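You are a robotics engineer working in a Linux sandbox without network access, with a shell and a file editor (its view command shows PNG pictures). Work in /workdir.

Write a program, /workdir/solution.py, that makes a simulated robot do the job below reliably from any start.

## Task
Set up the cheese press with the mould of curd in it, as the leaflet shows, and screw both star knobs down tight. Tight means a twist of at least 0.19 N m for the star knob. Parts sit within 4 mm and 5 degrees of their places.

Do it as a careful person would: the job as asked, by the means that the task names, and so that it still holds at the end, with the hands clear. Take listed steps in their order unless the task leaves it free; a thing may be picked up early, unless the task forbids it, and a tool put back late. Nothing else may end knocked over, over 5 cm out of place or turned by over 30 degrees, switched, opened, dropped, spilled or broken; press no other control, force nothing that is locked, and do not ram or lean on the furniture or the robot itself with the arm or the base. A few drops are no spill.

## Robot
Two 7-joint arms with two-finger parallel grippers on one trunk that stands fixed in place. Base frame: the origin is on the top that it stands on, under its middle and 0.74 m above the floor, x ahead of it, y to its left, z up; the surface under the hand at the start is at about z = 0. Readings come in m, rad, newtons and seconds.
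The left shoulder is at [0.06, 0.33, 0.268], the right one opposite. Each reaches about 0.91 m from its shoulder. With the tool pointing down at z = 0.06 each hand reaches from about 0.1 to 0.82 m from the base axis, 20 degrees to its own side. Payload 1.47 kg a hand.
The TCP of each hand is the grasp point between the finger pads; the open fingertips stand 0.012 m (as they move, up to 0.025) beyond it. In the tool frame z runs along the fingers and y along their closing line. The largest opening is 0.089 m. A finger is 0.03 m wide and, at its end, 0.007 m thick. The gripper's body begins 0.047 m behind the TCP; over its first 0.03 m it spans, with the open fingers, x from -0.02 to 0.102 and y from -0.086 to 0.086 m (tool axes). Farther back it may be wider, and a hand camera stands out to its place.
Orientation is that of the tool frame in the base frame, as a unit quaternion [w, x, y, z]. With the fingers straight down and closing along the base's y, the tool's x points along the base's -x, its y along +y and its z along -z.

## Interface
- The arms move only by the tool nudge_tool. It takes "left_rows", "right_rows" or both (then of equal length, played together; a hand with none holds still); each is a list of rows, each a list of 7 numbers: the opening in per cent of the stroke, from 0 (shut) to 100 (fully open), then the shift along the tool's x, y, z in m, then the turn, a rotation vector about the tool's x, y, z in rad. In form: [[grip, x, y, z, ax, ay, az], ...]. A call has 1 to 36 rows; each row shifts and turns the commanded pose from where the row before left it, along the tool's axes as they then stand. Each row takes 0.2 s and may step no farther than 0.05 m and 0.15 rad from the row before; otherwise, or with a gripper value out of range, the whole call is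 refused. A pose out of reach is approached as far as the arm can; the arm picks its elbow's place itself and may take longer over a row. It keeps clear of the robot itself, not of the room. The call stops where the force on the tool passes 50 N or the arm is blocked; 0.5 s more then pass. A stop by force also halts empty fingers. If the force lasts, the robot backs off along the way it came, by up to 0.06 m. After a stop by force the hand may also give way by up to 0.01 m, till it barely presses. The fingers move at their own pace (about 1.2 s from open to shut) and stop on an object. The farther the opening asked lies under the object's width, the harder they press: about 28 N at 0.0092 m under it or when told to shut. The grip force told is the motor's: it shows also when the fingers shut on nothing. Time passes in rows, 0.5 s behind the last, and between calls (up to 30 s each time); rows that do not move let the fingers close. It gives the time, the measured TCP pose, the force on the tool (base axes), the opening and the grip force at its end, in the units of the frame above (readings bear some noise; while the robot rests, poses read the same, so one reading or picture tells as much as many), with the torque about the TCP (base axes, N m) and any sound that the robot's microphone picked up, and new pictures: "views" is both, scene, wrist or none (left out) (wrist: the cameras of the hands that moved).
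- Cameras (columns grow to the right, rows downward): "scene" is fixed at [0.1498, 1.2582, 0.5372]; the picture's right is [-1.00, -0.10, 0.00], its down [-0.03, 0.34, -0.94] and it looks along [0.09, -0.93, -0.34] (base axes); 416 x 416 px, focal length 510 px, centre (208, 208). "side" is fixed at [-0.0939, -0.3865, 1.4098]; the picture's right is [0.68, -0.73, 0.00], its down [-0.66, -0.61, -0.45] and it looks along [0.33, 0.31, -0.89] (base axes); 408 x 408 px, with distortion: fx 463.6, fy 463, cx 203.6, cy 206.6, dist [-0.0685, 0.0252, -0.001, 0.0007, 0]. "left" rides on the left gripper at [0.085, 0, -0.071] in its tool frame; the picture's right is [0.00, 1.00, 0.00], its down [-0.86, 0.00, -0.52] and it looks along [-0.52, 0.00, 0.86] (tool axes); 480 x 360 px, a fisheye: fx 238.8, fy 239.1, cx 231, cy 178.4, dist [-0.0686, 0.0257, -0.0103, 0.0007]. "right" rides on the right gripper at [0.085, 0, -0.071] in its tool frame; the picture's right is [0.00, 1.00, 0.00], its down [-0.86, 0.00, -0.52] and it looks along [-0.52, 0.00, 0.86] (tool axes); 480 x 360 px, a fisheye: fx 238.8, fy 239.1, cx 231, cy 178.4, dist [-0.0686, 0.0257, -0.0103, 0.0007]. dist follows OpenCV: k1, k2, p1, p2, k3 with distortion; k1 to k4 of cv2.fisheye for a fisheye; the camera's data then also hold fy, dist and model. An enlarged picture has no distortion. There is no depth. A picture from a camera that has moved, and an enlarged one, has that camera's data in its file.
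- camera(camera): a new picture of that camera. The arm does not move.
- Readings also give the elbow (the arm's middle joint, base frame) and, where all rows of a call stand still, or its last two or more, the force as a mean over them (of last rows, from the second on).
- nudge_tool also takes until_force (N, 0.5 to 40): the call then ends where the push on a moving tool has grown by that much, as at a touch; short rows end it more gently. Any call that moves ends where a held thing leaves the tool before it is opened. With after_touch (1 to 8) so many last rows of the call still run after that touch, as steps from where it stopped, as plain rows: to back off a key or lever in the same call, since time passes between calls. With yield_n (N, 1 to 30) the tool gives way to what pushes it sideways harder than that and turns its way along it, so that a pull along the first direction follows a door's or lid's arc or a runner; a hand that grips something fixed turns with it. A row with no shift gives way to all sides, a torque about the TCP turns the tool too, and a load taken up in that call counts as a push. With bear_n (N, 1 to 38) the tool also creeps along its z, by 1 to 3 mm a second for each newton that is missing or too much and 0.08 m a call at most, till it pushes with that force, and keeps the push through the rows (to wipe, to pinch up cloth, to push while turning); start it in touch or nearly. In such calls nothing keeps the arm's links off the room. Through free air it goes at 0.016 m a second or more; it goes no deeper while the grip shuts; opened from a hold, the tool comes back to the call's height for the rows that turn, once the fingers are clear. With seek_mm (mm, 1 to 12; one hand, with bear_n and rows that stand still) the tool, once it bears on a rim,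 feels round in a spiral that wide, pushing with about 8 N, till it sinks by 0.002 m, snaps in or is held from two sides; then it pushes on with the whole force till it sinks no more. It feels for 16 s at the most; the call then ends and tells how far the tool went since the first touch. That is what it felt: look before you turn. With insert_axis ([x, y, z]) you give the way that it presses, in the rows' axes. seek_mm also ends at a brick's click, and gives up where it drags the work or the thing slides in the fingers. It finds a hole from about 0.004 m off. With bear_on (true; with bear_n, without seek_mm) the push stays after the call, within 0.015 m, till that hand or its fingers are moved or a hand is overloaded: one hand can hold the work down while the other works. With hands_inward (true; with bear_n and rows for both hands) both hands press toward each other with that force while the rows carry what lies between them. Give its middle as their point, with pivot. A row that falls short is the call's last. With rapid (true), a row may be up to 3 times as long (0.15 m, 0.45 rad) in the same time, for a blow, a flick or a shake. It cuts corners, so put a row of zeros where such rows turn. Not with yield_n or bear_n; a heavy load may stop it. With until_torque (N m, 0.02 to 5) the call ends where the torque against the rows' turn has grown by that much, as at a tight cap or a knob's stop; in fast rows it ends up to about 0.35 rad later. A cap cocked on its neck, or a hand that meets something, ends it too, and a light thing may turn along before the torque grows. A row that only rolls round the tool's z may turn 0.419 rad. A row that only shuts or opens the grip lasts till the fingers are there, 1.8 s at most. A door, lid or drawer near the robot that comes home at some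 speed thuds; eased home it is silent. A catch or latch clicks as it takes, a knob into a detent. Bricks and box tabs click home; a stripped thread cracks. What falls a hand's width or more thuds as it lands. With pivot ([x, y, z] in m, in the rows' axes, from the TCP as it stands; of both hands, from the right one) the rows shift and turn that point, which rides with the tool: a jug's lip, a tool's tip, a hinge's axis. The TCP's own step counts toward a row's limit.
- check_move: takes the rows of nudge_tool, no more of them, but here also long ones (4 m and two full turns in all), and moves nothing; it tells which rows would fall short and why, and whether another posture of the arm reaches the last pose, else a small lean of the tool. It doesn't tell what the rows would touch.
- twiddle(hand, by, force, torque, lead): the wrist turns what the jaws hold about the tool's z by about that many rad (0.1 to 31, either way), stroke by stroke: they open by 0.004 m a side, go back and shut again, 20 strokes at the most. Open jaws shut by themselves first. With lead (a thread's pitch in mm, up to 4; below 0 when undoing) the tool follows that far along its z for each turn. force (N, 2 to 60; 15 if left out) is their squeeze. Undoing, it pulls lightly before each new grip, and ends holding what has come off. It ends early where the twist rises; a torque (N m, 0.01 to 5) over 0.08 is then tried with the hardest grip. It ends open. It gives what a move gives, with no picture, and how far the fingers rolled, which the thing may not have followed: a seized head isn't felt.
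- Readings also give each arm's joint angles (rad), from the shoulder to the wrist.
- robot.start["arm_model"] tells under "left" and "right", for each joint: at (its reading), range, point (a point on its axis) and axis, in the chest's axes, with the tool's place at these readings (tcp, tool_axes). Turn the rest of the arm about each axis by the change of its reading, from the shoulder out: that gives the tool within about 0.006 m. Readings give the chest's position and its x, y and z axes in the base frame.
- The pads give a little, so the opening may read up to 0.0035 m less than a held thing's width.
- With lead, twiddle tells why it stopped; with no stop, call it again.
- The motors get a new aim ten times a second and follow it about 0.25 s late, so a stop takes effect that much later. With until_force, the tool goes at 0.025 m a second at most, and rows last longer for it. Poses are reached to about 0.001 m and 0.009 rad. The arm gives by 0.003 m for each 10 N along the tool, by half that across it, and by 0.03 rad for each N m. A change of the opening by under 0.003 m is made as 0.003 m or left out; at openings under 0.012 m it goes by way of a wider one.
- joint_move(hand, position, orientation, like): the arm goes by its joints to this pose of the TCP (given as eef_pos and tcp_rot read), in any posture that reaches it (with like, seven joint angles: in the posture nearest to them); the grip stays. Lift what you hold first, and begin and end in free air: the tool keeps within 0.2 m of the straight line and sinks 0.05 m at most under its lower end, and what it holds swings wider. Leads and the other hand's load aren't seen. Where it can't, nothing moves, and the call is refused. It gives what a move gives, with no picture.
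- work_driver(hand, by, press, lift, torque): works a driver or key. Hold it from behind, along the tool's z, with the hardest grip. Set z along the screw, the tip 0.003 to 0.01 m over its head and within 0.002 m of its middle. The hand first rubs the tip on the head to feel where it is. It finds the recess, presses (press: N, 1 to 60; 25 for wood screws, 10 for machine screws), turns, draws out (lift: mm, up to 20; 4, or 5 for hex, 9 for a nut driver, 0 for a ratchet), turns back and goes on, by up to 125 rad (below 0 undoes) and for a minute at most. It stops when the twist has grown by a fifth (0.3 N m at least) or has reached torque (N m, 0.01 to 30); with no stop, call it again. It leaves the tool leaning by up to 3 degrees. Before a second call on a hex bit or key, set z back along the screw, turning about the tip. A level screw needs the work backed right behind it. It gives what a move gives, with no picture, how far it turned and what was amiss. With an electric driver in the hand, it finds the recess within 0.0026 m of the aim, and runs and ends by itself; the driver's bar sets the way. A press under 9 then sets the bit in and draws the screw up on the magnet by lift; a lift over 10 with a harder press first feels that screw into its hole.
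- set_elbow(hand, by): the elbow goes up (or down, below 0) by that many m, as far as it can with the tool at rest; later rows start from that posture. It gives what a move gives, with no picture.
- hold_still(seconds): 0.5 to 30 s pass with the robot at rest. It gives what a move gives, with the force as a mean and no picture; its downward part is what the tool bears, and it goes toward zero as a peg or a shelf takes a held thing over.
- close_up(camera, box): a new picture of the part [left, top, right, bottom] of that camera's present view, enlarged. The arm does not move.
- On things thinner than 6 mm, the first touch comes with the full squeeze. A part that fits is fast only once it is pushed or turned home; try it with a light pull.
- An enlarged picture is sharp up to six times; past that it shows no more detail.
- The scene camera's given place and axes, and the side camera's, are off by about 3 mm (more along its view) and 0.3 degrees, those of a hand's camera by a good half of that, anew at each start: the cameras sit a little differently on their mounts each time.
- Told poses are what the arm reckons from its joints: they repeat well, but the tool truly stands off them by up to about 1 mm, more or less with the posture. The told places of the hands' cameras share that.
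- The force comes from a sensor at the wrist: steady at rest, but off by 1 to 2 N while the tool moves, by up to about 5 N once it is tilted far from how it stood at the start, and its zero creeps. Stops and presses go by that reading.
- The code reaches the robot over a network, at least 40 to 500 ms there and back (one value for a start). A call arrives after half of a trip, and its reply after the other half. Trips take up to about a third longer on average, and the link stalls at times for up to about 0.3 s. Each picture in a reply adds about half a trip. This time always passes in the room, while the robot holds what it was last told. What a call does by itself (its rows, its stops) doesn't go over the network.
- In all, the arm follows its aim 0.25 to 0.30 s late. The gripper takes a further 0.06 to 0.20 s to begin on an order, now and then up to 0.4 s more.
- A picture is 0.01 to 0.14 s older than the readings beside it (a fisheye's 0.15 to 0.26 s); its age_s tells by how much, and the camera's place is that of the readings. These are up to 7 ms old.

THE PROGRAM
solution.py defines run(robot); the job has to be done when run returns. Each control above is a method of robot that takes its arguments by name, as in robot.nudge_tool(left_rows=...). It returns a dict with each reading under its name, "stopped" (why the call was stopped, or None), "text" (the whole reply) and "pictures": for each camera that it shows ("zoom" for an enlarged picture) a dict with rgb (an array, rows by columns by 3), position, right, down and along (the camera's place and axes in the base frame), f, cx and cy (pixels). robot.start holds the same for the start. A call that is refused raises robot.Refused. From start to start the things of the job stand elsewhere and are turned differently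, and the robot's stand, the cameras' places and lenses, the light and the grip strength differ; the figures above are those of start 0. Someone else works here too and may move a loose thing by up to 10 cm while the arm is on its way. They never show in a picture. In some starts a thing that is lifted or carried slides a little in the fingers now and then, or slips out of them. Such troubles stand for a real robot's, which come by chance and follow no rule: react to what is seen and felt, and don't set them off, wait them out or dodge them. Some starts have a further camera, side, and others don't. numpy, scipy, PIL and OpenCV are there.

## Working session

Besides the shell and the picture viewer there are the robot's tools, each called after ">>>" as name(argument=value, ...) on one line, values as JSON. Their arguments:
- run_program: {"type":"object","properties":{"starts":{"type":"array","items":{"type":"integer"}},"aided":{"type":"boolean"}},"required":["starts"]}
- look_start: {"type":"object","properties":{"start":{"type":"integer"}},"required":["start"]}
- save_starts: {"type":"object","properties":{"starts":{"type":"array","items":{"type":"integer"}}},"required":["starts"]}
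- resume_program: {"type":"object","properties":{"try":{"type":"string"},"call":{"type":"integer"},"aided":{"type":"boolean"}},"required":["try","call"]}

Start 0 reads:
t: 0.0
left_eef_pos: [0.3278, 0.2141, 0.3604]
left_tcp_rot: [0.0, 0.0, 1.0, 0.0]
left_wrist_force: [0.0, 0.0, 0.0]
left_torque: [0.0, 0.0, 0.0]
left_grip_width: 0.0887
left_grasp_force: 0.1
left_joint angles: [0.977, -0.686, -0.37, 2.204, -0.23, 1.59, -2.461]
left_elbow: [-0.0071, 0.463, 0.5259]
right_eef_pos: [0.3844, -0.0729, 0.3238]
right_tcp_rot: [0.0, -0.001, 1.0, 0.0]
right_wrist_force: [0.0, 0.0, 0.0]
right_torque: [0.0, 0.0, 0.0]
right_grip_width: 0.0887
right_grasp_force: 0.1
right_joint angles: [0.684, -0.222, -0.012, 1.998, -0.003, 1.365, -2.47]
right_elbow: [0.0499, -0.3388, 0.5649]
chest position: [0.0002, -0.0001, 0.2681]
chest axes: [[1.0, 0.0, 0.0], [0.0, 1.0, 0.0], [0.0, 0.0, 1.0]]
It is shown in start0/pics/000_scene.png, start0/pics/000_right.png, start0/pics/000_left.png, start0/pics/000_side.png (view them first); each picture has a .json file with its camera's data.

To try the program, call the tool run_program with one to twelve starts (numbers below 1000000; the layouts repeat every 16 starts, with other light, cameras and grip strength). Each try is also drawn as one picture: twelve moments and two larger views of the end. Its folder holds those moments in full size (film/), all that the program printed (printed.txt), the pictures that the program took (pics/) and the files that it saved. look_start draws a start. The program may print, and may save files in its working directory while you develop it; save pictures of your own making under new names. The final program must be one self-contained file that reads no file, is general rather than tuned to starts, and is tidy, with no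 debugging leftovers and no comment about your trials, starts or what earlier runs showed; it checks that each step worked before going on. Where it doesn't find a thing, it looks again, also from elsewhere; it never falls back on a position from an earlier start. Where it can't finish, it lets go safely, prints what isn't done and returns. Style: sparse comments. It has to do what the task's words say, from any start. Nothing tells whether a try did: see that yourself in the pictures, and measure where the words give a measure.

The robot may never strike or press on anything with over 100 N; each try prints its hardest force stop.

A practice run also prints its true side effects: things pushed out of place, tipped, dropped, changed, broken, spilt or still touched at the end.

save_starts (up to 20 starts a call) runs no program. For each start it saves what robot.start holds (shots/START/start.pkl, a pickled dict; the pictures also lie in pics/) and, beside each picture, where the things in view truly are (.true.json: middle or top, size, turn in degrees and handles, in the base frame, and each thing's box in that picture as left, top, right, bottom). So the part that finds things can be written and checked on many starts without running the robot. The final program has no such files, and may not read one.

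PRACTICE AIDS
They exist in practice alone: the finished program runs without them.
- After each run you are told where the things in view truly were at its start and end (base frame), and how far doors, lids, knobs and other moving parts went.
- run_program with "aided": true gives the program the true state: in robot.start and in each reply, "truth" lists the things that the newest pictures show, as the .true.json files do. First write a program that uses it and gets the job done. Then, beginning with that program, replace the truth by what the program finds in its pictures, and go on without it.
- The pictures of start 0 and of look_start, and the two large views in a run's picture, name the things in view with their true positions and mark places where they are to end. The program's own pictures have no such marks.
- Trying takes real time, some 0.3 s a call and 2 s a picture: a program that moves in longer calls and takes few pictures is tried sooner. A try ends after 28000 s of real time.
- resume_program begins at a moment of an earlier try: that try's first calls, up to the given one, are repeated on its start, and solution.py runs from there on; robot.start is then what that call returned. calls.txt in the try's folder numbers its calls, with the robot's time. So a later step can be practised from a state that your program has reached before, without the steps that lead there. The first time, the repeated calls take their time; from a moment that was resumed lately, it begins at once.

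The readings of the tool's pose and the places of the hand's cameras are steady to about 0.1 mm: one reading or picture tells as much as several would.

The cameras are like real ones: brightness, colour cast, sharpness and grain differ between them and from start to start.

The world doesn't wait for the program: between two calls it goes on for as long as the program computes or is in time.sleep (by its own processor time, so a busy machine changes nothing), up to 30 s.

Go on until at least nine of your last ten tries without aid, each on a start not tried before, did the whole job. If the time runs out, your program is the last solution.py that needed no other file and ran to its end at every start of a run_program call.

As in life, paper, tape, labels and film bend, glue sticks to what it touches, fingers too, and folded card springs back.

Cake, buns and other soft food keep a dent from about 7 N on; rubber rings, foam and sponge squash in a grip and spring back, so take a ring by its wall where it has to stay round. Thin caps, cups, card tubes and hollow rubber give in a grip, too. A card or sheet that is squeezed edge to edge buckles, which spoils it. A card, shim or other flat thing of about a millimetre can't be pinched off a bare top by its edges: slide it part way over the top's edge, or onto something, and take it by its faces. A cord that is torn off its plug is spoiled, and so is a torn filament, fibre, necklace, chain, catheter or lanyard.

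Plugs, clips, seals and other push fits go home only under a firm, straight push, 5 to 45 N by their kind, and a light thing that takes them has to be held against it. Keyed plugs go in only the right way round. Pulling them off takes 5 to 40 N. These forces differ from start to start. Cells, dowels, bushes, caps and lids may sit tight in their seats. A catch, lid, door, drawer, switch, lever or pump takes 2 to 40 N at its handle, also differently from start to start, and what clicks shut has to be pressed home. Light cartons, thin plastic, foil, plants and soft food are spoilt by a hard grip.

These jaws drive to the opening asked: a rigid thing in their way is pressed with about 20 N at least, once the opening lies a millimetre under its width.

```bash
cd /workdir; ls -laR . | head -50; for f in start0/pics/*.json; do echo $f; cat $f; echo; done; nproc; python3 -V
```

```text
.:
total 16
drwxr-xr-x  4 agent agent 4096 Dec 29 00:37 .
drwxr-xr-x 22 root  root  4096 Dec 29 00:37 ..
drwxr-xr-x  2 agent agent 4096 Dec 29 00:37 pics
drwxr-xr-x  3 agent agent 4096 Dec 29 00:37 start0

./pics:
total 8
drwxr-xr-x 2 agent agent 4096 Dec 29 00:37 .
drwxr-xr-x 4 agent agent 4096 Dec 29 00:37 ..

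./start0:
total 12
drwxr-xr-x 3 agent agent 4096 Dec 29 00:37 .
drwxr-xr-x 4 agent agent 4096 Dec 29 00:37 ..
drwxr-xr-x 2 agent agent 4096 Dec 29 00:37 pics

./start0/pics:
total 1064
drwxr-xr-x 2 agent agent   4096 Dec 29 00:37 .
drwxr-xr-x 3 agent agent   4096 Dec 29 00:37 ..
-rw-r--r-- 1 agent agent    272 Jan  1  1970 000_left.json
-rw-r--r-- 1 agent agent 243220 Jan  1  1970 000_left.png
-rw-r--r-- 1 agent agent    275 Jan  1  1970 000_right.json
-rw-r--r-- 1 agent agent 220388 Jan  1  1970 000_right.png
-rw-r--r-- 1 agent agent    199 Jan  1  1970 000_scene.json
-rw-r--r-- 1 agent agent 310161 Jan  1  1970 000_scene.png
-rw-r--r-- 1 agent agent    278 Jan  1  1970 000_side.json
-rw-r--r-- 1 agent agent 284143 Jan  1  1970 000_side.png
start0/pics/000_left.json
{"position": [0.243, 0.2153, 0.4303], "right": [0.0001, 1.0, -0.0002], "down": [0.8563, 0.0001, 0.5166], "along": [0.5166, -0.0002, -0.8563], "f": 238.8, "cx": 231.0, "cy": 178.4, "fy": 239.1, "dist": [-0.0686, 0.0257, -0.0103, 0.0007], "model": "fisheye", "age_s": 0.178}
start0/pics/000_right.json
{"position": [0.2994, -0.0724, 0.3935], "right": [-0.0007, 1.0, -0.0007], "down": [0.8562, 0.0009, 0.5167], "along": [0.5167, -0.0002, -0.8562], "f": 238.8, "cx": 231.0, "cy": 178.4, "fy": 239.1, "dist": [-0.0686, 0.0257, -0.0103, 0.0007], "model": "fisheye", "age_s": 0.216}
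start0/pics/000_scene.json
{"position": [0.1498, 1.2582, 0.5372], "right": [-0.9952, -0.0983, 0.0], "down": [-0.0337, 0.3412, -0.9394], "along": [0.0923, -0.9348, -0.3428], "f": 509.9, "cx": 208.0, "cy": 208.0, "age_s": 0.036}
start0/pics/000_side.json
{"position": [-0.0939, -0.3865, 1.4098], "right": [0.6789, -0.7342, 0.0], "down": [-0.6551, -0.6058, -0.4514], "along": [0.3315, 0.3065, -0.8923], "f": 463.6, "cx": 203.6, "cy": 206.6, "fy": 463.0, "dist": [-0.0685, 0.0252, -0.001, 0.0007, 0], "model": "radial", "age_s": 0.032}
2
Python 3.13.15
```

View /workdir/start0/pics/000_scene.png

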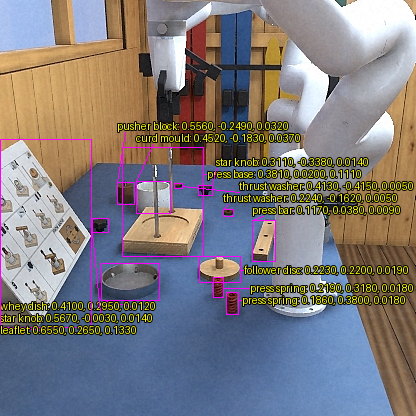

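View /workdir/start0/pics/000_right.png

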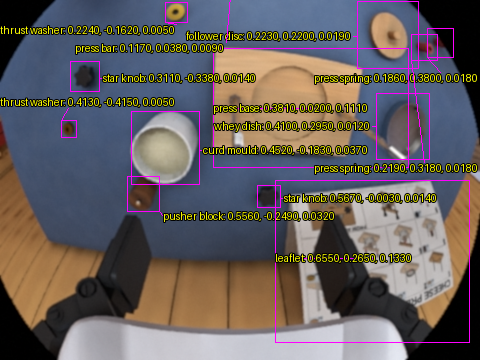

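View /workdir/start0/pics/000_left.png

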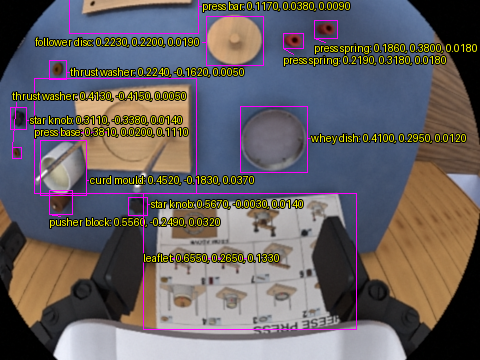

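View /workdir/start0/pics/000_side.png

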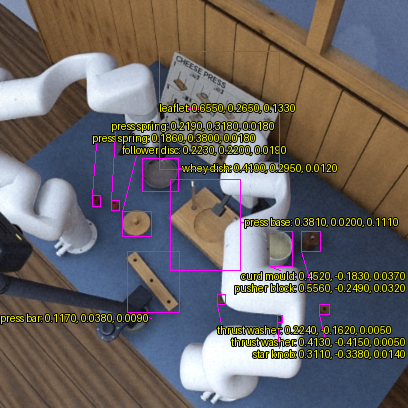

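>>> save_starts(starts=[0,1,2,3,4,5,6,7,8,9,10,11,12,13,14,15])

```text
shots/0: start.pkl, pics/000_scene.true.json, pics/000_right.true.json, pics/000_left.true.json, pics/000_side.true.json
shots/1: start.pkl, pics/000_scene.true.json, pics/000_right.true.json, pics/000_left.true.json, pics/000_side.true.json
shots/2: start.pkl, pics/000_scene.true.json, pics/000_right.true.json, pics/000_left.true.json, pics/000_side.true.json
shots/3: start.pkl, pics/000_scene.true.json, pics/000_right.true.json, pics/000_left.true.json, pics/000_side.true.json
shots/4: start.pkl, pics/000_scene.true.json, pics/000_right.true.json, pics/000_left.true.json, pics/000_side.true.json
shots/5: start.pkl, pics/000_scene.true.json, pics/000_right.true.json, pics/000_left.true.json, pics/000_side.true.json
shots/6: start.pkl, pics/000_scene.true.json, pics/000_right.true.json, pics/000_left.true.json, pics/000_side.true.json
shots/7: start.pkl, pics/000_scene.true.json, pics/000_right.true.json, pics/000_left.true.json, pics/000_side.true.json
shots/8: start.pkl, pics/000_scene.true.json, pics/000_right.true.json, pics/000_left.true.json, pics/000_side.true.json
shots/9: start.pkl, pics/000_scene.true.json, pics/000_right.true.json, pics/000_left.true.json, pics/000_side.true.json
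shots/10: start.pkl, pics/000_scene.true.json, pics/000_right.true.json, pics/000_left.true.json, pics/000_side.true.json
shots/11: start.pkl, pics/000_scene.true.json, pics/000_right.true.json, pics/000_left.true.json, pics/000_side.true.json
shots/12: start.pkl, pics/000_scene.true.json, pics/000_right.true.json, pics/000_left.true.json, pics/000_side.true.json
shots/13: start.pkl, pics/000_scene.true.json, pics/000_right.true.json, pics/000_left.true.json, pics/000_side.true.json
shots/14: start.pkl, pics/000_scene.true.json, pics/000_right.true.json, pics/000_left.true.json, pics/000_side.true.json
shots/15: start.pkl, pics/000_scene.true.json, pics/000_right.true.json, pics/000_left.true.json, pics/000_side.true.json
```

```bash
cd /workdir; cat > solution.py <<'E'
def run(robot):
    print(robot.start.keys())
    for k,v in robot.start.items():
        if k!='pictures': print(k, v)
    r=robot.close_up(camera='side', box=[155,45,285,175])
    print(r['text'])
    r=robot.close_up(camera='left', box=[140,185,370,340])
    print(r['text'], {k:v for k,v in r['pictures']['zoom'].items() if k!='rgb'})
    r=robot.close_up(camera='scene', box=[80,130,300,330])
E
```

```text
(no output)
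```

>>> run_program(starts=[0], aided=true)

```text
start 0: the program ran to its end; ended at 1 s after 3 calls; force stops 0; side effects: none; picture: runs/002_start0/film.png
truly, at the start (base frame, m): press base middle [0.381, 0.02, 0.111], turned -93.0 degrees; whey dish middle [0.41, 0.295, 0.012], turned 30.0 degrees; curd mould middle [0.452, -0.183, 0.037], turned -92.0 degrees; follower disc middle [0.223, 0.22, 0.019], turned -11.0 degrees; pusher block middle [0.556, -0.249, 0.032], turned 94.0 degrees; press bar middle [0.117, 0.038, 0.009], turned -98.0 degrees; press spring middle [0.186, 0.38, 0.018], turned 56.0 degrees; thrust washer middle [0.224, -0.162, 0.005], turned -85.0 degrees; press spring middle [0.219, 0.318, 0.018], turned -154.0 degrees; thrust washer middle [0.413, -0.415, 0.005], turned -168.0 degrees; star knob middle [0.311, -0.338, 0.014], turned 67.0 degrees; star knob middle [0.567, -0.003, 0.014], turned -82.0 degrees; leaflet middle [0.655, 0.265, 0.133], turned -85.0 degrees
truly, at the end (base frame, m): press base middle [0.381, 0.02, 0.111], turned -93.0 degrees; whey dish middle [0.41, 0.295, 0.012], turned 30.0 degrees; curd mould middle [0.452, -0.183, 0.037], turned -92.0 degrees; follower disc middle [0.223, 0.22, 0.019], turned -11.0 degrees; pusher block middle [0.556, -0.249, 0.032], turned 94.0 degrees; press bar middle [0.117, 0.038, 0.009], turned -98.0 degrees; press spring middle [0.186, 0.38, 0.018], turned 56.0 degrees; thrust washer middle [0.224, -0.162, 0.005], turned -85.0 degrees; press spring middle [0.219, 0.318, 0.018], turned -154.0 degrees; thrust washer middle [0.413, -0.415, 0.005], turned -168.0 degrees; star knob middle [0.311, -0.338, 0.014], turned 67.0 degrees; star knob middle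 [0.567, -0.003, 0.014], turned -82.0 degrees; leaflet middle [0.655, 0.265, 0.133], turned -85.0 degrees
_z': [0.0, 0.036]}, {'name': 'thrust washer', 'centre': [0.413, -0.415, 0.005], 'size': [0.03, 0.029, 0.009], 'yaw': -168.0, 'tilt': 0, 'foot_top_z': [0.0, 0.009]}, {'name': 'star knob', 'centre': [0.311, -0.338, 0.014], 'size': [0.043, 0.037, 0.028], 'yaw': 67.0, 'tilt': 0, 'foot_top_z': [0.0, 0.028]}, {'name': 'star knob', 'centre': [0.567, -0.003, 0.014], 'size': [0.043, 0.037, 0.028], 'yaw': -82.0, 'tilt': 0, 'foot_top_z': [0.0, 0.028]}, {'name': 'leaflet', 'centre': [0.655, 0.265, 0.133], 'size': [0.42, 0.193, 0.265], 'yaw': -85.0, 'tilt': 0, 'foot_top_z': [0.0, 0.265]}]
arm_model {'left': {'at': [0.97669, -0.68591, -0.36949, 2.20383, -0.23038, 1.58982, -2.46022], 'range': [[-3.05433, 3.05433], [-2.02458, 2.05949], [-3.05433, 3.05433], [-0.05236, 3.15905], [-3.05433, 3.05433], [-1.65806, 3.10669], [-3.05433, 3.05433]], 'point': [[0.06, 0.33, 0.0], [0.06, 0.33, 0.0], [-0.0439, 0.4838, 0.2268], [-0.007, 0.463, 0.2578], [0.2691, 0.262, 0.3395], [0.2691, 0.262, 0.3395], [0.3281, 0.2141, 0.2425]], 'axis': [[0.0, 0.0, -1.0], [0.8287, 0.5597, 0.0], [0.3545, -0.5249, -0.7738], [0.6163, 0.7535, -0.2287], [-0.7766, 0.6297, -0.0184], [0.6298, 0.7768, -0.0004], [0.0007, -0.0001, 1.0]], 'slides': [False, False, False, False, False, False, False], 'tcp': [0.328, 0.2141, 0.0927], 'tool_axes': [[-1.0, 0.0, 0.0007], [0.0, 1.0, 0.0001], [-0.0007, 0.0001, -1.0]]}, 'right': {'at': [0.68347, -0.22096, -0.01169, 1.99893, -0.00262, 1.36415, -2.47016], 'range': [[-3.05433, 3.05433], [-2.02458, 2.05949], [-3.05433, 3.05433], [-0.05236, 3.15905], [-3.05433, 3.05433], [-1.65806, 3.10669], [-3.05433, 3.05433]], 'point': [[0.06, -0.33, 0.0], [0.06, -0.33, 0.0], [0.0102, -0.3706, 0.2859], [0.0503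, -0.3387, 0.2974], [0.3251, -0.1201, 0.3028], [0.3251, -0.1201, 0.3028], [0.3845, -0.0728, 0.2057]], 'axis': [[0.0, 0.0, 1.0], [-0.6315, 0.7754, 0.0], [-0.17, -0.1384, 0.9757], [-0.6225, 0.7826, 0.0026], [0.7655, 0.6096, -0.2057], [-0.6229, 0.7823, 0.0], [-0.0005, -0.0004, -1.0]], 'slides': [False, False, False, False, False, False, False], 'tcp': [0.3844, -0.0729, 0.0559], 'tool_axes': [[-1.0, -0.0011, 0.0005], [-0.0011, 1.0, -0.0004], [-0.0005, -0.0004, -1.0]]}}
3.10 times; it has an f, cx and cy of its own
1.44 times; it has an f, cx and cy of its own {'position': array([0.243 , 0.2153, 0.4303]), 'right': array([ 2.e-04,  1.e+00, -2.e-04]), 'down': array([0.8564, 0.    , 0.5164]), 'along': array([ 5.164e-01, -3.000e-04, -8.564e-01]), 'f': 343.6, 'cx': 175.4, 'cy': 58.3, 'age_s': 0.16}
```

```bash
cd /workdir; ls -R runs | head -50; cat runs/002_start0/printed.txt | cut -c1-2500; cat runs/002_start0/calls.txt; cat shots/0/pics/000_side.true.json
```

```text
runs:
002_start0

runs/002_start0:
calls.txt
film
film.png
pics
printed.txt
solution.py

runs/002_start0/film:
00_0s.png
01_0s.png
02_0s.png
03_0s.png
04_0s.png
05_0s.png
06_1s.png
07_1s.png
08_1s.png
09_1s.png
10_1s.png
11_1s.png

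runs/002_start0/pics:
000_left.json
000_left.png
000_right.json
000_right.png
000_scene.json
000_scene.png
000_side.json
000_side.png
001_zoom.json
001_zoom.png
002_zoom.json
002_zoom.png
003_zoom.json
003_zoom.png
dict_keys(['stopped', 'text', 't', 'left_eef_pos', 'left_tcp_rot', 'left_wrist_force', 'left_torque', 'left_grip_width', 'left_grasp_force', 'left_joint angles', 'left_elbow', 'right_eef_pos', 'right_tcp_rot', 'right_wrist_force', 'right_torque', 'right_grip_width', 'right_grasp_force', 'right_joint angles', 'right_elbow', 'chest position', 'chest axes', 'truth', 'pictures', 'arm_model'])
stopped None
text t: 0.0
left_eef_pos: [0.3278, 0.2141, 0.3604]
left_tcp_rot: [0.0, 0.0, 1.0, 0.0]
left_wrist_force: [0.0, 0.0, 0.0]
left_torque: [0.0, 0.0, 0.0]
left_grip_width: 0.0887
left_grasp_force: 0.1
left_joint angles: [0.977, -0.686, -0.37, 2.204, -0.23, 1.59, -2.461]
left_elbow: [-0.0071, 0.463, 0.5259]
right_eef_pos: [0.3844, -0.0729, 0.3238]
right_tcp_rot: [0.0, -0.001, 1.0, 0.0]
right_wrist_force: [0.0, 0.0, 0.0]
right_torque: [0.0, 0.0, 0.0]
right_grip_width: 0.0887
right_grasp_force: 0.1
right_joint angles: [0.684, -0.222, -0.012, 1.998, -0.003, 1.365, -2.47]
right_elbow: [0.0499, -0.3388, 0.5649]
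chest position: [0.0002, -0.0001, 0.2681]
chest axes: [[1.0, 0.0, 0.0], [0.0, 1.0, 0.0], [0.0, 0.0, 1.0]]
t 0.0
left_eef_pos [0.3278, 0.2141, 0.3604]
left_tcp_rot [0.0, 0.0, 1.0, 0.0]
left_wrist_force [0.0, 0.0, 0.0]
left_torque [0.0, 0.0, 0.0]
left_grip_width 0.0887
left_grasp_force 0.1
left_joint angles [0.977, -0.686, -0.37, 2.204, -0.23, 1.59, -2.461]
left_elbow [-0.0071, 0.463, 0.5259]
right_eef_pos [0.3844, -0.0729, 0.3238]
right_tcp_rot [0.0, -0.001, 1.0, 0.0]
right_wrist_force [0.0, 0.0, 0.0]
right_torque [0.0, 0.0, 0.0]
right_grip_width 0.0887
right_grasp_force 0.1
right_joint angles [0.684, -0.222, -0.012, 1.998, -0.003, 1.365, -2.47]
right_elbow [0.0499, -0.3388, 0.5649]
chest position [0.0002, -0.0001, 0.2681]
chest axes [[1.0, 0.0, 0.0], [0.0, 1.0, 0.0], [0.0, 0.0, 1.0]]
truth [{'name': 'press base', 'centre': [0.381, 0.02, 0.111], 'size': [0.24, 0.164, 0.222], 'yaw': -93.0, 'tilt': 0, 'foot_top_z': [0.0, 0.222]}, {'name': 'whey dish', 'centre': [0.41, 0.295, 0.012], 'size': [0.124, 0.124, 0.024], 'yaw': 30.0, 'tilt': 0, 'foot_top_z': [0.0, 0.024]}, {'name': 'curd mould', 'centre': [0.452, -0.183, 0.037], 'size': [0.1, 0.1, 0.074], 'yaw': -92.0, 'tilt': 0, 'foot_top_z': [0.0, 0.074]}, {'name': 'follower disc', 'centre': [0.223, 0.22, 0.019], 'size': [0.092, 0.092, 0.038], 'yaw': -11.0, 'tilt': 0, 'foot_top_z': [0.0, 0.038]}, {'name': 'pusher block', 'centre': [0.556, -0.249, 0.032], 'size': [0.05, 0.05, 0.063], 'yaw': 94.0, 'tilt': 0, 'foot_top_z': [0.0, 0.063]}, {'name': 'press bar', 'centre': [0.117, 0.038, 0.009], 'size': [0.224, 0.036, 0.018], 'yaw': -98.0, 'tilt': 0, 'foot_top_z': [0.0, 0.018]}, {'name': 'press spring', 'centre': [0.186, 0.38, 0.018], 'size': [0.022, 0.022, 0.036], 'yaw': 56.0, 'tilt': 0, 'foot_top_z': [0.0, 0.036]}, {'name': 'thrust washer',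 'centre': [0.224, -0.162, 0.005], 'size': [0.03, 0.029, 0.009], 'yaw': -85.0, 'tilt': 0, 'foot_top_z': [0.0, 0.009]}, {'name': 'press spring', 'centre': [0.219, 0.318, 0.018], 'size': [0.022, 0.022, 0.036], 'yaw': -154.0, 'tilt': 0, 'foot_top_z': [0.0, 0.036]}, {'name': 'thrust washer', 'centre': [0.413, -0.415, 0.005], 'size': [0.03, 0.029, 0.009], 'yaw': -168.0, 'tilt': 0, 'foot_top_z': [0.0, 0.009]}, {'name': 'star knob', 'centre': [0.311, -0.338, 0.014], 'size': [0.043, 0.037, 0.028], 'yaw': 67.0, 'tilt': 0, 'foot_top_z': [0.0, 0.028]}, {'name': 'star knob', 'centre': [0.567, -0.003, 0.014], 'size': [0.043, 0.037, 0.028], 'yaw': -82.0, 'tilt': 0, 'foot_top_z': [0.0, 0.028]}, {'name': 'leaflet', 'centre': [0.655, 0.265, 0.133], 'size': [0.42, 0.193, 0.265], 'yaw': -85.0, 'tilt': 0, 'foot_top_z': [0.0, 0.265]}]
arm_model {'left': {'at': [0.97669, -0.68591, -0.36949, 2.20383, -0.23038, 1.58982, -2.46022], 'range': [[-3.05433, 3.05433], [-2.02458, 2.05949], [-3.05433, 3.05433], [-0.05236, 3.15905], [-3.05433, 3.05433], [-1.65806, 3.10669], [-3.05433, 3.05433]], 'point': [[0.06, 0.33, 0.0], [0.06, 0.33, 0.0], [-0.0439, 0.4838, 0.2268], [-0.007, 0.463, 0.2578], [0.2691, 0.262, 0.3395], [0.2691, 0.262, 0.3395], [0.3281, 0.2141, 0.2425]], 'axis': [[0.0, 0.0, -1.0], [0.8287, 0.5597, 0.0], [0.3545, -0.5249, -0.7738], [0.6163, 0.7535, -0.2287], [-0.7766, 0.6297, -0.0184], [0.6298, 0.7768, -0.0004], [0.0007, -0.0001, 1.0]], 'slides': [False, False, False, False, False, False, False], 'tcp': [0.328, 0.2141, 0.0927], 'tool_axes': [[-1.0, 0.0, 0.0007], [0.0, 1.0, 0.0001], [-0.0007, 0.0001, -1.0]]}, 'right': {'at': [0.68347, -0.22096, -0.01169, 1.99893, -0.00262, 1.36415, -2.47016], 'range': [[-3.05433, 3.05433], [-2.02458, 2.05949], [-3.05433, 3.05433], [-0.05236, 3.15905], [-3.05433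, 3.05433], [-1.65806, 3.10669], [-3.05433, 3.05433]], 'point': [[0.06, -0.33, 0.0], [0.06, -0.33, 0.0], [0.0102, -0.3706, 0.2859], [0.0503, -0.3387, 0.2974], [0.3251, -0.1201, 0.3028], [0.3251, -0.1201, 0.3028], [0.3845, -0.0728, 0.2057]], 'axis': [[0.0, 0.0, 1.0], [-0.6315, 0.7754, 0.0], [-0.17, -0.1384, 0.9757], [-0.6225, 0.7826, 0.0026], [0.7655, 0.6096, -0.2057], [-0.6229, 0.7823, 0.0], [-0.0005, -0.0004, -1.0]], 'slides': [False, False, False, False, False, False, False], 'tcp': [0.3844, -0.0729, 0.0559], 'tool_axes': [[-1.0, -0.0011, 0.0005], [-0.0011, 1.0, -0.0004], [-0.0005, -0.0004, -1.0]]}}
3.10 times; it has an f, cx and cy of its own
1.44 times; it has an f, cx and cy of its own {'position': array([0.243 , 0.2153, 0.4303]), 'right': array([ 2.e-04,  1.e+00, -2.e-04]), 'down': array([0.8564, 0.    , 0.5164]), 'along': array([ 5.164e-01, -3.000e-04, -8.564e-01]), 'f': 343.6, 'cx': 175.4, 'cy': 58.3, 'age_s': 0.16}
1 0.1 s close_up
2 0.5 s close_up
3 0.8 s close_up
{"time_s": 0.0, "things": [{"name": "press base", "centre": [0.381, 0.02, 0.111], "size": [0.24, 0.164, 0.222], "yaw": -93.0, "tilt": 0, "foot_top_z": [0.0, 0.222], "box": [170, 179, 240, 270]}, {"name": "whey dish", "centre": [0.41, 0.295, 0.012], "size": [0.124, 0.124, 0.024], "yaw": 30.0, "tilt": 0, "foot_top_z": [0.0, 0.024], "box": [142, 158, 178, 191]}, {"name": "curd mould", "centre": [0.452, -0.183, 0.037], "size": [0.1, 0.1, 0.074], "yaw": -92.0, "tilt": 0, "foot_top_z": [0.0, 0.074], "box": [269, 231, 292, 266]}, {"name": "follower disc", "centre": [0.223, 0.22, 0.019], "size": [0.092, 0.092, 0.038], "yaw": -11.0, "tilt": 0, "foot_top_z": [0.0, 0.038], "box": [122, 211, 151, 236]}, {"name": "pusher block", "centre": [0.556, -0.249, 0.032], "size": [0.05, 0.05, 0.063], "yaw": 94.0, "tilt": 0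, "foot_top_z": [0.0, 0.063], "box": [301, 231, 320, 251]}, {"name": "press bar", "centre": [0.117, 0.038, 0.009], "size": [0.224, 0.036, 0.018], "yaw": -98.0, "tilt": 0, "foot_top_z": [0.0, 0.018], "box": [127, 251, 179, 312]}, {"name": "press spring", "centre": [0.186, 0.38, 0.018], "size": [0.022, 0.022, 0.036], "yaw": 56.0, "tilt": 0, "foot_top_z": [0.0, 0.036], "box": [92, 195, 100, 206]}, {"name": "thrust washer", "centre": [0.224, -0.162, 0.005], "size": [0.03, 0.029, 0.009], "yaw": -85.0, "tilt": 0, "foot_top_z": [0.0, 0.009], "box": [217, 294, 225, 304]}, {"name": "press spring", "centre": [0.219, 0.318, 0.018], "size": [0.022, 0.022, 0.036], "yaw": -154.0, "tilt": 0, "foot_top_z": [0.0, 0.036], "box": [111, 200, 119, 210]}, {"name": "thrust washer", "centre": [0.413, -0.415, 0.005], "size": [0.03, 0.029, 0.009], "yaw": -168.0, "tilt": 0, "foot_top_z": [0.0, 0.009], "box": [319, 304, 329, 314]}, {"name": "star knob", "centre": [0.311, -0.338, 0.014], "size": [0.043, 0.037, 0.028], "yaw": 67.0, "tilt": 0, "foot_top_z": [0.0, 0.028], "box": [277, 315, 282, 322]}, {"name": "star knob", "centre": [0.567, -0.003, 0.014], "size": [0.043, 0.037, 0.028], "yaw": -82.0, "tilt": 0, "foot_top_z": [0.0, 0.028]}, {"name": "leaflet", "centre": [0.655, 0.265, 0.133], "size": [0.42, 0.193, 0.265], "yaw": -85.0, "tilt": 0, "foot_top_z": [0.0, 0.265], "box": [159, 51, 279, 169]}]}
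```

View /workdir/runs/002_start0/pics/001_zoom.png

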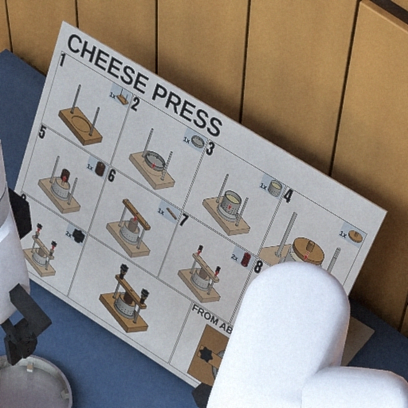

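View /workdir/runs/002_start0/pics/003_zoom.png

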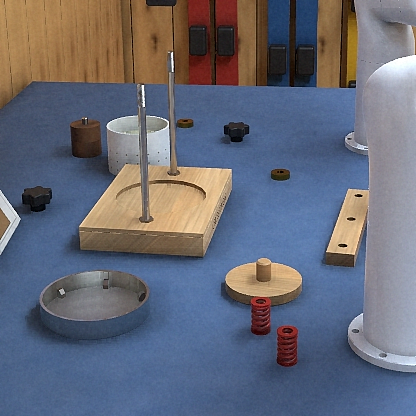

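View /workdir/runs/002_start0/film.png

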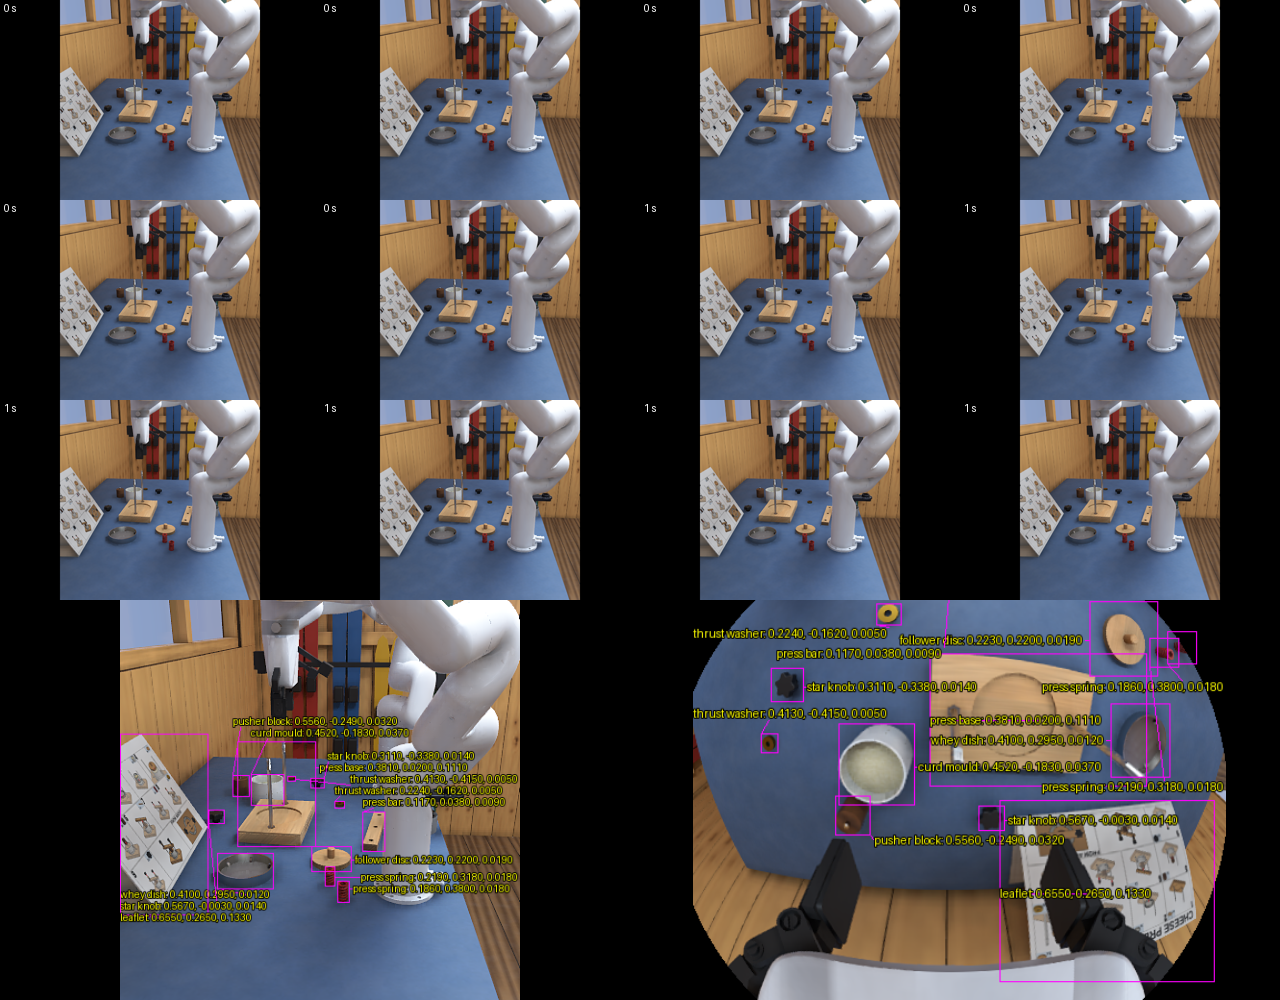

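```bash
cd /workdir; cat > ov.py <<'E'
import pickle, numpy as np, json, glob
from PIL import Image
import cv2
ims=[]
for s in range(16):
    d=pickle.load(open(f'shots/{s}/start.pkl','rb'))
    print(s, list(d['pictures']), d['left_eef_pos'], d['right_eef_pos'], d['left_tcp_rot'], d['right_tcp_rot'], d['chest position'], d['pictures']['scene']['position'], d['pictures']['scene']['along'], d['pictures']['scene']['rgb'].shape, d['pictures']['left']['rgb'].shape)
    ims.append(cv2.resize(d['pictures']['scene']['rgb'],(416,416)))
Image.fromarray(np.vstack([np.hstack(ims[i*4:i*4+4]) for i in range(4)])).save('ov_scene.png')
import matplotlib
E
python3 ov.py; cat > ov2.py <<'E'
import json, glob, numpy as np, cv2
from PIL import Image
ims=[]
for s in range(16):
    T={}
    for f in glob.glob(f'shots/{s}/pics/*.true.json'):
        for t in json.load(open(f))['things']:
            T[(t['name'],tuple(t['centre']))]=t
    im=np.full((400,480,3),255,np.uint8)
    P=lambda x,y:(int(240-y*400),int(360-x*400))
    for g in np.arange(-0.6,0.9,0.1):
        cv2.line(im,P(g,-0.6),P(g,0.6),(230,230,230)); cv2.line(im,P(-0.1,g),P(0.9,g),(230,230,230))
    for y in (0.33,-0.33): cv2.circle(im,P(0.06,y),26,(0,0,0),1)
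    for t in T.values():
        x,y,z=t['centre']; a=np.radians(t['yaw']); sx,sy,sz=t['size']
        c=np.array([[1,1],[1,-1],[-1,-1],[-1,1]])*[sx/2,sy/2]@np.array([[np.cos(a),np.sin(a)],[-np.sin(a),np.cos(a)]])+[x,y]
        if t['name'] in('press base','press bar','leaflet'):
            cv2.polylines(im,[np.array([P(*p) for p in c])],True,(200,0,0))
        else: cv2.circle(im,P(x,y),int(sx*200),(0,0,200))
        cv2.putText(im,t['name'].split()[-1][:4],P(x,y),0,0.35,(0,0,0))
    cv2.putText(im,str(s)+' n=%d'%len(T),(5,20),0,0.6,(0,0,0))
    ims.append(im)
    print(s,[(t['name'].split()[-1],t['size'],t['yaw'] if t['name'] in('press base',) else '') for t in T.values()])
Image.fromarray(np.vstack([np.hstack(ims[i*4:i*4+4]) for i in range(4)])).save('ov_lay.png')
E
python3 ov2.py
```

```text
0 ['scene', 'right', 'left', 'side'] [0.3278, 0.2141, 0.3604] [0.3844, -0.0729, 0.3238] [0.0, 0.0, 1.0, 0.0] [0.0, -0.001, 1.0, 0.0] [0.0002, -0.0001, 0.2681] [0.1498 1.2582 0.5372] [ 0.0923 -0.9348 -0.3428] (416, 416, 3) (360, 480, 3)
1 ['scene', 'right', 'left', 'side'] [0.4046, 0.2253, 0.2595] [0.3802, -0.0932, 0.3391] [0.001, -0.001, 1.0, 0.0] [-0.001, 0.0, 1.0, 0.0] [-0.0, -0.0001, 0.268] [0.0535 0.9435 0.4881] [ 0.3989 -0.8284 -0.3931] (416, 416, 3) (360, 480, 3)
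2 ['scene', 'right', 'left', 'side'] [0.4868, 0.3539, 0.2681] [0.3855, -0.0712, 0.3394] [0.0, 0.001, 1.0, 0.0] [0.0, 0.001, 1.0, 0.0] [-0.0002, 0.0, 0.2678] [-0.0934  0.004   0.7916] [ 0.5001  0.0298 -0.8655] (416, 416, 3) (360, 480, 3)
3 ['scene', 'right', 'left', 'side'] [0.4471, 0.1187, 0.2584] [0.3568, -0.1609, 0.3514] [0.0, 0.0, 1.0, 0.0] [0.0, 0.0, 1.0, -0.001] [-0.0001, 0.0, 0.2679] [0.6392 0.7874 0.4428] [-0.3855 -0.8246 -0.4141] (416, 416, 3) (360, 480, 3)
4 ['scene', 'right', 'left', 'side'] [0.3715, 0.1247, 0.3128] [0.4178, -0.1993, 0.2818] [0.0, -0.001, 1.0, 0.0] [-0.001, 0.0, 1.0, 0.0] [0.0001, -0.0001, 0.268] [-0.0967 -0.0133  0.7897] [ 0.4649 -0.0978 -0.8799] (416, 416, 3) (360, 480, 3)
5 ['scene', 'right', 'left', 'side'] [0.4428, 0.4055, 0.3283] [0.4629, 0.0162, 0.353] [0.001, 0.001, 1.0, 0.001] [0.0, 0.0, 1.0, 0.0] [0.0001, 0.0, 0.2679] [ 0.6499 -0.8075  0.3678] [-0.3848  0.8735 -0.2983] (416, 416, 3) (360, 480, 3)
6 ['scene', 'right', 'left', 'side'] [0.3669, 0.1363, 0.3484] [0.4008, -0.2309, 0.262] [0.0, 0.0, 1.0, 0.0] [0.0, 0.0, 1.0, 0.0] [-0.0001, -0.0001, 0.2681] [0.5679 1.177  0.3957] [-0.228  -0.9506 -0.2107] (416, 416, 3) (360, 480, 3)
7 ['scene', 'right', 'left', 'side'] [0.3634, 0.1461, 0.3111] [0.4211, -0.1931, 0.2835] [0.0, 0.0, 1.0, 0.0] [0.0, 0.0, 1.0, 0.001] [0.0, -0.0002, 0.268] [ 0.3568 -0.9174  0.4292] [ 0.0518  0.9339 -0.3538] (416, 416, 3) (360, 480, 3)
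8 ['scene', 'right', 'left', 'side'] [0.3999, 0.2332, 0.2674] [0.3771, -0.1046, 0.3386] [0.0, 0.0, 1.0, 0.0] [0.001, 0.0, 1.0, 0.001] [-0.0001, 0.0001, 0.2681] [ 0.4295 -0.9509  0.548 ] [-0.0965  0.8712 -0.4813] (416, 416, 3) (360, 480, 3)
9 ['scene', 'right', 'left', 'side'] [0.3942, 0.2421, 0.3191] [0.3698, -0.131, 0.313] [0.001, 0.001, 1.0, 0.0] [0.001, -0.001, 1.0, -0.001] [-0.0001, -0.0001, 0.268] [0.2518 1.0045 0.3513] [ 0.0504 -0.9634 -0.2631] (416, 416, 3) (360, 480, 3)
10 ['scene', 'right', 'left', 'side'] [0.4392, 0.1456, 0.292] [0.418, -0.1987, 0.2553] [0.0, -0.001, 1.0, 0.0] [0.0, -0.001, 1.0, 0.0] [0.0001, -0.0001, 0.2679] [0.1786 0.8362 0.5701] [ 0.2124 -0.851  -0.4802] (416, 416, 3) (360, 480, 3)
11 ['scene', 'right', 'left', 'side'] [0.4013, 0.3476, 0.3012] [0.5079, -0.0059, 0.3102] [0.0, 0.0, 1.0, 0.0] [0.0, 0.0, 1.0, 0.0] [0.0002, 0.0, 0.2678] [ 0.552  -0.8861  0.4041] [-0.257   0.9056 -0.3374] (416, 416, 3) (360, 480, 3)
12 ['scene', 'right', 'left', 'side'] [0.186, 0.7103, 0.3617] [0.3893, 0.0366, 0.2767] [0.0, 0.0, 1.0, 0.0] [-0.002, 0.0, 1.0, 0.0] [0.0001, 0.0001, 0.2681] [ 0.1302 -0.6417  0.4328] [ 0.3059  0.879  -0.3657] (416, 416, 3) (360, 480, 3)
13 ['scene', 'right', 'left', 'side'] [0.4618, 0.0203, 0.3492] [0.4575, -0.43, 0.3222] [0.0, -0.001, 1.0, 0.0] [0.0, 0.0, 1.0, 0.0] [0.0001, 0.0, 0.268] [ 0.5667 -0.9671  0.4352] [-0.3497  0.8586 -0.3749] (416, 416, 3) (360, 480, 3)
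14 ['scene', 'right', 'left', 'side'] [0.4519, 0.4536, 0.259] [0.4631, 0.0031, 0.3059] [-0.001, 0.0, 1.0, 0.0] [0.0, 0.0, 1.0, 0.0] [-0.0, -0.0, 0.268] [0.0811 1.3997 0.4233] [ 0.1721 -0.9625 -0.2095] (416, 416, 3) (360, 480, 3)
15 ['scene', 'right', 'left', 'side'] [0.3943, 0.416, 0.3067] [0.4542, 0.0886, 0.2898] [0.0, 0.0, 1.0, 0.0] [0.0, 0.0, 1.0, 0.0] [0.0001, 0.0001, 0.2678] [0.8194 1.479  0.5713] [-0.3212 -0.8922 -0.3175] (416, 416, 3) (360, 480, 3)
0 [('base', [0.24, 0.164, 0.222], -93.0), ('dish', [0.124, 0.124, 0.024], ''), ('mould', [0.1, 0.1, 0.074], ''), ('disc', [0.092, 0.092, 0.038], ''), ('block', [0.05, 0.05, 0.063], ''), ('bar', [0.224, 0.036, 0.018], ''), ('spring', [0.022, 0.022, 0.036], ''), ('washer', [0.03, 0.029, 0.009], ''), ('spring', [0.022, 0.022, 0.036], ''), ('washer', [0.03, 0.029, 0.009], ''), ('knob', [0.043, 0.037, 0.028], ''), ('knob', [0.043, 0.037, 0.028], ''), ('leaflet', [0.42, 0.193, 0.265], '')]
1 [('base', [0.24, 0.164, 0.222], -97.0), ('dish', [0.124, 0.124, 0.024], ''), ('mould', [0.1, 0.1, 0.074], ''), ('disc', [0.092, 0.092, 0.038], ''), ('block', [0.05, 0.05, 0.063], ''), ('bar', [0.224, 0.036, 0.018], ''), ('spring', [0.022, 0.022, 0.036], ''), ('washer', [0.03, 0.029, 0.009], ''), ('spring', [0.022, 0.022, 0.036], ''), ('washer', [0.03, 0.029, 0.009], ''), ('knob', [0.043, 0.037, 0.028], ''), ('knob', [0.043, 0.037, 0.028], ''), ('leaflet', [0.42, 0.193, 0.265], '')]
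2 [('base', [0.24, 0.164, 0.222], 73.0), ('dish', [0.124, 0.124, 0.024], ''), ('mould', [0.1, 0.1, 0.074], ''), ('disc', [0.092, 0.092, 0.038], ''), ('block', [0.05, 0.05, 0.063], ''), ('bar', [0.224, 0.036, 0.018], ''), ('spring', [0.022, 0.022, 0.036], ''), ('washer', [0.03, 0.029, 0.009], ''), ('spring', [0.022, 0.022, 0.036], ''), ('washer', [0.03, 0.029, 0.009], ''), ('knob', [0.043, 0.037, 0.028], ''), ('knob', [0.043, 0.037, 0.028], ''), ('leaflet', [0.42, 0.193, 0.265], '')]
3 [('base', [0.24, 0.164, 0.222], 172.0), ('dish', [0.124, 0.124, 0.024], ''), ('mould', [0.1, 0.1, 0.074], ''), ('disc', [0.092, 0.092, 0.038], ''), ('block', [0.05, 0.05, 0.063], ''), ('bar', [0.224, 0.036, 0.018], ''), ('spring', [0.022, 0.022, 0.036], ''), ('washer', [0.03, 0.029, 0.009], ''), ('spring', [0.022, 0.022, 0.036], ''), ('washer', [0.03, 0.029, 0.009], ''), ('knob', [0.043, 0.037, 0.028], ''), ('knob', [0.043, 0.037, 0.028], ''), ('leaflet', [0.42, 0.193, 0.265], '')]
4 [('base', [0.24, 0.164, 0.222], -90.0), ('dish', [0.124, 0.124, 0.024], ''), ('mould', [0.1, 0.1, 0.074], ''), ('disc', [0.092, 0.092, 0.038], ''), ('block', [0.05, 0.05, 0.063], ''), ('bar', [0.224, 0.036, 0.018], ''), ('spring', [0.022, 0.022, 0.036], ''), ('washer', [0.03, 0.029, 0.009], ''), ('spring', [0.022, 0.022, 0.036], ''), ('washer', [0.03, 0.029, 0.009], ''), ('knob', [0.043, 0.037, 0.028], ''), ('knob', [0.043, 0.037, 0.028], ''), ('leaflet', [0.42, 0.193, 0.265], '')]
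5 [('base', [0.24, 0.164, 0.222], -84.0), ('dish', [0.124, 0.124, 0.024], ''), ('mould', [0.1, 0.1, 0.074], ''), ('disc', [0.092, 0.092, 0.038], ''), ('block', [0.05, 0.05, 0.063], ''), ('bar', [0.224, 0.036, 0.018], ''), ('spring', [0.022, 0.022, 0.036], ''), ('washer', [0.03, 0.029, 0.009], ''), ('spring', [0.022, 0.022, 0.036], ''), ('washer', [0.03, 0.029, 0.009], ''), ('knob', [0.043, 0.037, 0.028], ''), ('knob', [0.043, 0.037, 0.028], ''), ('leaflet', [0.42, 0.193, 0.265], '')]
6 [('base', [0.24, 0.164, 0.222], -166.0), ('dish', [0.124, 0.124, 0.024], ''), ('mould', [0.1, 0.1, 0.074], ''), ('disc', [0.092, 0.092, 0.038], ''), ('block', [0.05, 0.05, 0.063], ''), ('bar', [0.224, 0.036, 0.018], ''), ('spring', [0.022, 0.022, 0.036], ''), ('washer', [0.03, 0.029, 0.009], ''), ('spring', [0.022, 0.022, 0.036], ''), ('washer', [0.03, 0.029, 0.009], ''), ('knob', [0.043, 0.037, 0.028], ''), ('knob', [0.043, 0.037, 0.028], ''), ('leaflet', [0.42, 0.193, 0.265], '')]
7 [('base', [0.24, 0.164, 0.222], -101.0), ('dish', [0.124, 0.124, 0.024], ''), ('mould', [0.1, 0.1, 0.074], ''), ('disc', [0.092, 0.092, 0.038], ''), ('block', [0.05, 0.05, 0.063], ''), ('bar', [0.224, 0.036, 0.018], ''), ('spring', [0.022, 0.022, 0.036], ''), ('washer', [0.03, 0.029, 0.009], ''), ('spring', [0.022, 0.022, 0.036], ''), ('washer', [0.03, 0.029, 0.009], ''), ('knob', [0.043, 0.037, 0.028], ''), ('knob', [0.043, 0.037, 0.028], ''), ('leaflet', [0.42, 0.193, 0.265], '')]
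8 [('base', [0.24, 0.164, 0.222], -28.0), ('dish', [0.124, 0.124, 0.024], ''), ('mould', [0.1, 0.1, 0.074], ''), ('disc', [0.092, 0.092, 0.038], ''), ('block', [0.05, 0.05, 0.063], ''), ('bar', [0.224, 0.036, 0.018], ''), ('spring', [0.022, 0.022, 0.036], ''), ('washer', [0.03, 0.029, 0.009], ''), ('spring', [0.022, 0.022, 0.036], ''), ('washer', [0.03, 0.029, 0.009], ''), ('knob', [0.043, 0.037, 0.028], ''), ('knob', [0.043, 0.037, 0.028], ''), ('leaflet', [0.42, 0.193, 0.265], '')]
9 [('base', [0.24, 0.164, 0.222], 108.0), ('dish', [0.124, 0.124, 0.024], ''), ('mould', [0.1, 0.1, 0.074], ''), ('disc', [0.092, 0.092, 0.038], ''), ('block', [0.05, 0.05, 0.063], ''), ('bar', [0.224, 0.036, 0.018], ''), ('spring', [0.022, 0.022, 0.036], ''), ('washer', [0.03, 0.029, 0.009], ''), ('spring', [0.022, 0.022, 0.036], ''), ('washer', [0.03, 0.029, 0.009], ''), ('knob', [0.043, 0.037, 0.028], ''), ('knob', [0.043, 0.037, 0.028], ''), ('leaflet', [0.42, 0.193, 0.265], '')]
10 [('base', [0.24, 0.164, 0.222], -89.0), ('dish', [0.124, 0.124, 0.024], ''), ('mould', [0.1, 0.1, 0.074], ''), ('disc', [0.092, 0.092, 0.038], ''), ('block', [0.05, 0.05, 0.063], ''), ('bar', [0.224, 0.036, 0.018], ''), ('spring', [0.022, 0.022, 0.036], ''), ('washer', [0.03, 0.029, 0.009], ''), ('spring', [0.022, 0.022, 0.036], ''), ('washer', [0.03, 0.029, 0.009], ''), ('knob', [0.043, 0.037, 0.028], ''), ('knob', [0.043, 0.037, 0.028], ''), ('leaflet', [0.42, 0.193, 0.265], '')]
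11 [('base', [0.24, 0.164, 0.222], -87.0), ('dish', [0.124, 0.124, 0.024], ''), ('mould', [0.1, 0.1, 0.074], ''), ('disc', [0.092, 0.092, 0.038], ''), ('block', [0.05, 0.05, 0.063], ''), ('bar', [0.224, 0.036, 0.018], ''), ('spring', [0.022, 0.022, 0.036], ''), ('washer', [0.03, 0.029, 0.009], ''), ('spring', [0.022, 0.022, 0.036], ''), ('washer', [0.03, 0.029, 0.009], ''), ('knob', [0.043, 0.037, 0.028], ''), ('knob', [0.043, 0.037, 0.028], ''), ('leaflet', [0.42, 0.193, 0.265], '')]
12 [('base', [0.24, 0.164, 0.222], 5.0), ('dish', [0.124, 0.124, 0.024], ''), ('mould', [0.1, 0.1, 0.074], ''), ('disc', [0.092, 0.092, 0.038], ''), ('block', [0.05, 0.05, 0.063], ''), ('bar', [0.224, 0.036, 0.018], ''), ('spring', [0.022, 0.022, 0.036], ''), ('washer', [0.03, 0.029, 0.009], ''), ('spring', [0.022, 0.022, 0.036], ''), ('washer', [0.03, 0.029, 0.009], ''), ('knob', [0.043, 0.037, 0.028], ''), ('knob', [0.043, 0.037, 0.028], '')]
13 [('base', [0.24, 0.164, 0.222], -94.0), ('dish', [0.124, 0.124, 0.024], ''), ('mould', [0.1, 0.1, 0.074], ''), ('disc', [0.092, 0.092, 0.038], ''), ('block', [0.05, 0.05, 0.063], ''), ('bar', [0.224, 0.036, 0.018], ''), ('spring', [0.022, 0.022, 0.036], ''), ('washer', [0.03, 0.029, 0.009], ''), ('spring', [0.022, 0.022, 0.036], ''), ('washer', [0.03, 0.029, 0.009], ''), ('knob', [0.043, 0.037, 0.028], ''), ('knob', [0.043, 0.037, 0.028], ''), ('leaflet', [0.42, 0.193, 0.265], '')]
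14 [('base', [0.24, 0.164, 0.222], -93.0), ('dish', [0.124, 0.124, 0.024], ''), ('mould', [0.1, 0.1, 0.074], ''), ('disc', [0.092, 0.092, 0.038], ''), ('block', [0.05, 0.05, 0.063], ''), ('bar', [0.224, 0.036, 0.018], ''), ('spring', [0.022, 0.022, 0.036], ''), ('washer', [0.03, 0.029, 0.009], ''), ('spring', [0.022, 0.022, 0.036], ''), ('washer', [0.03, 0.029, 0.009], ''), ('knob', [0.043, 0.037, 0.028], ''), ('knob', [0.043, 0.037, 0.028], ''), ('leaflet', [0.42, 0.193, 0.265], '')]
15 [('base', [0.24, 0.164, 0.222], 132.0), ('dish', [0.124, 0.124, 0.024], ''), ('mould', [0.1, 0.1, 0.074], ''), ('disc', [0.092, 0.092, 0.038], ''), ('block', [0.05, 0.05, 0.063], ''), ('bar', [0.224, 0.036, 0.018], ''), ('spring', [0.022, 0.022, 0.036], ''), ('washer', [0.03, 0.029, 0.009], ''), ('spring', [0.022, 0.022, 0.036], ''), ('washer', [0.03, 0.029, 0.009], ''), ('knob', [0.043, 0.037, 0.028], ''), ('knob', [0.043, 0.037, 0.028], ''), ('leaflet', [0.42, 0.193, 0.265], '')]Traceback (most recent call last):
  File "/workdir/ov.py", line 10, in <module>
    import matplotlib
ModuleNotFoundError: No module named 'matplotlib'
```

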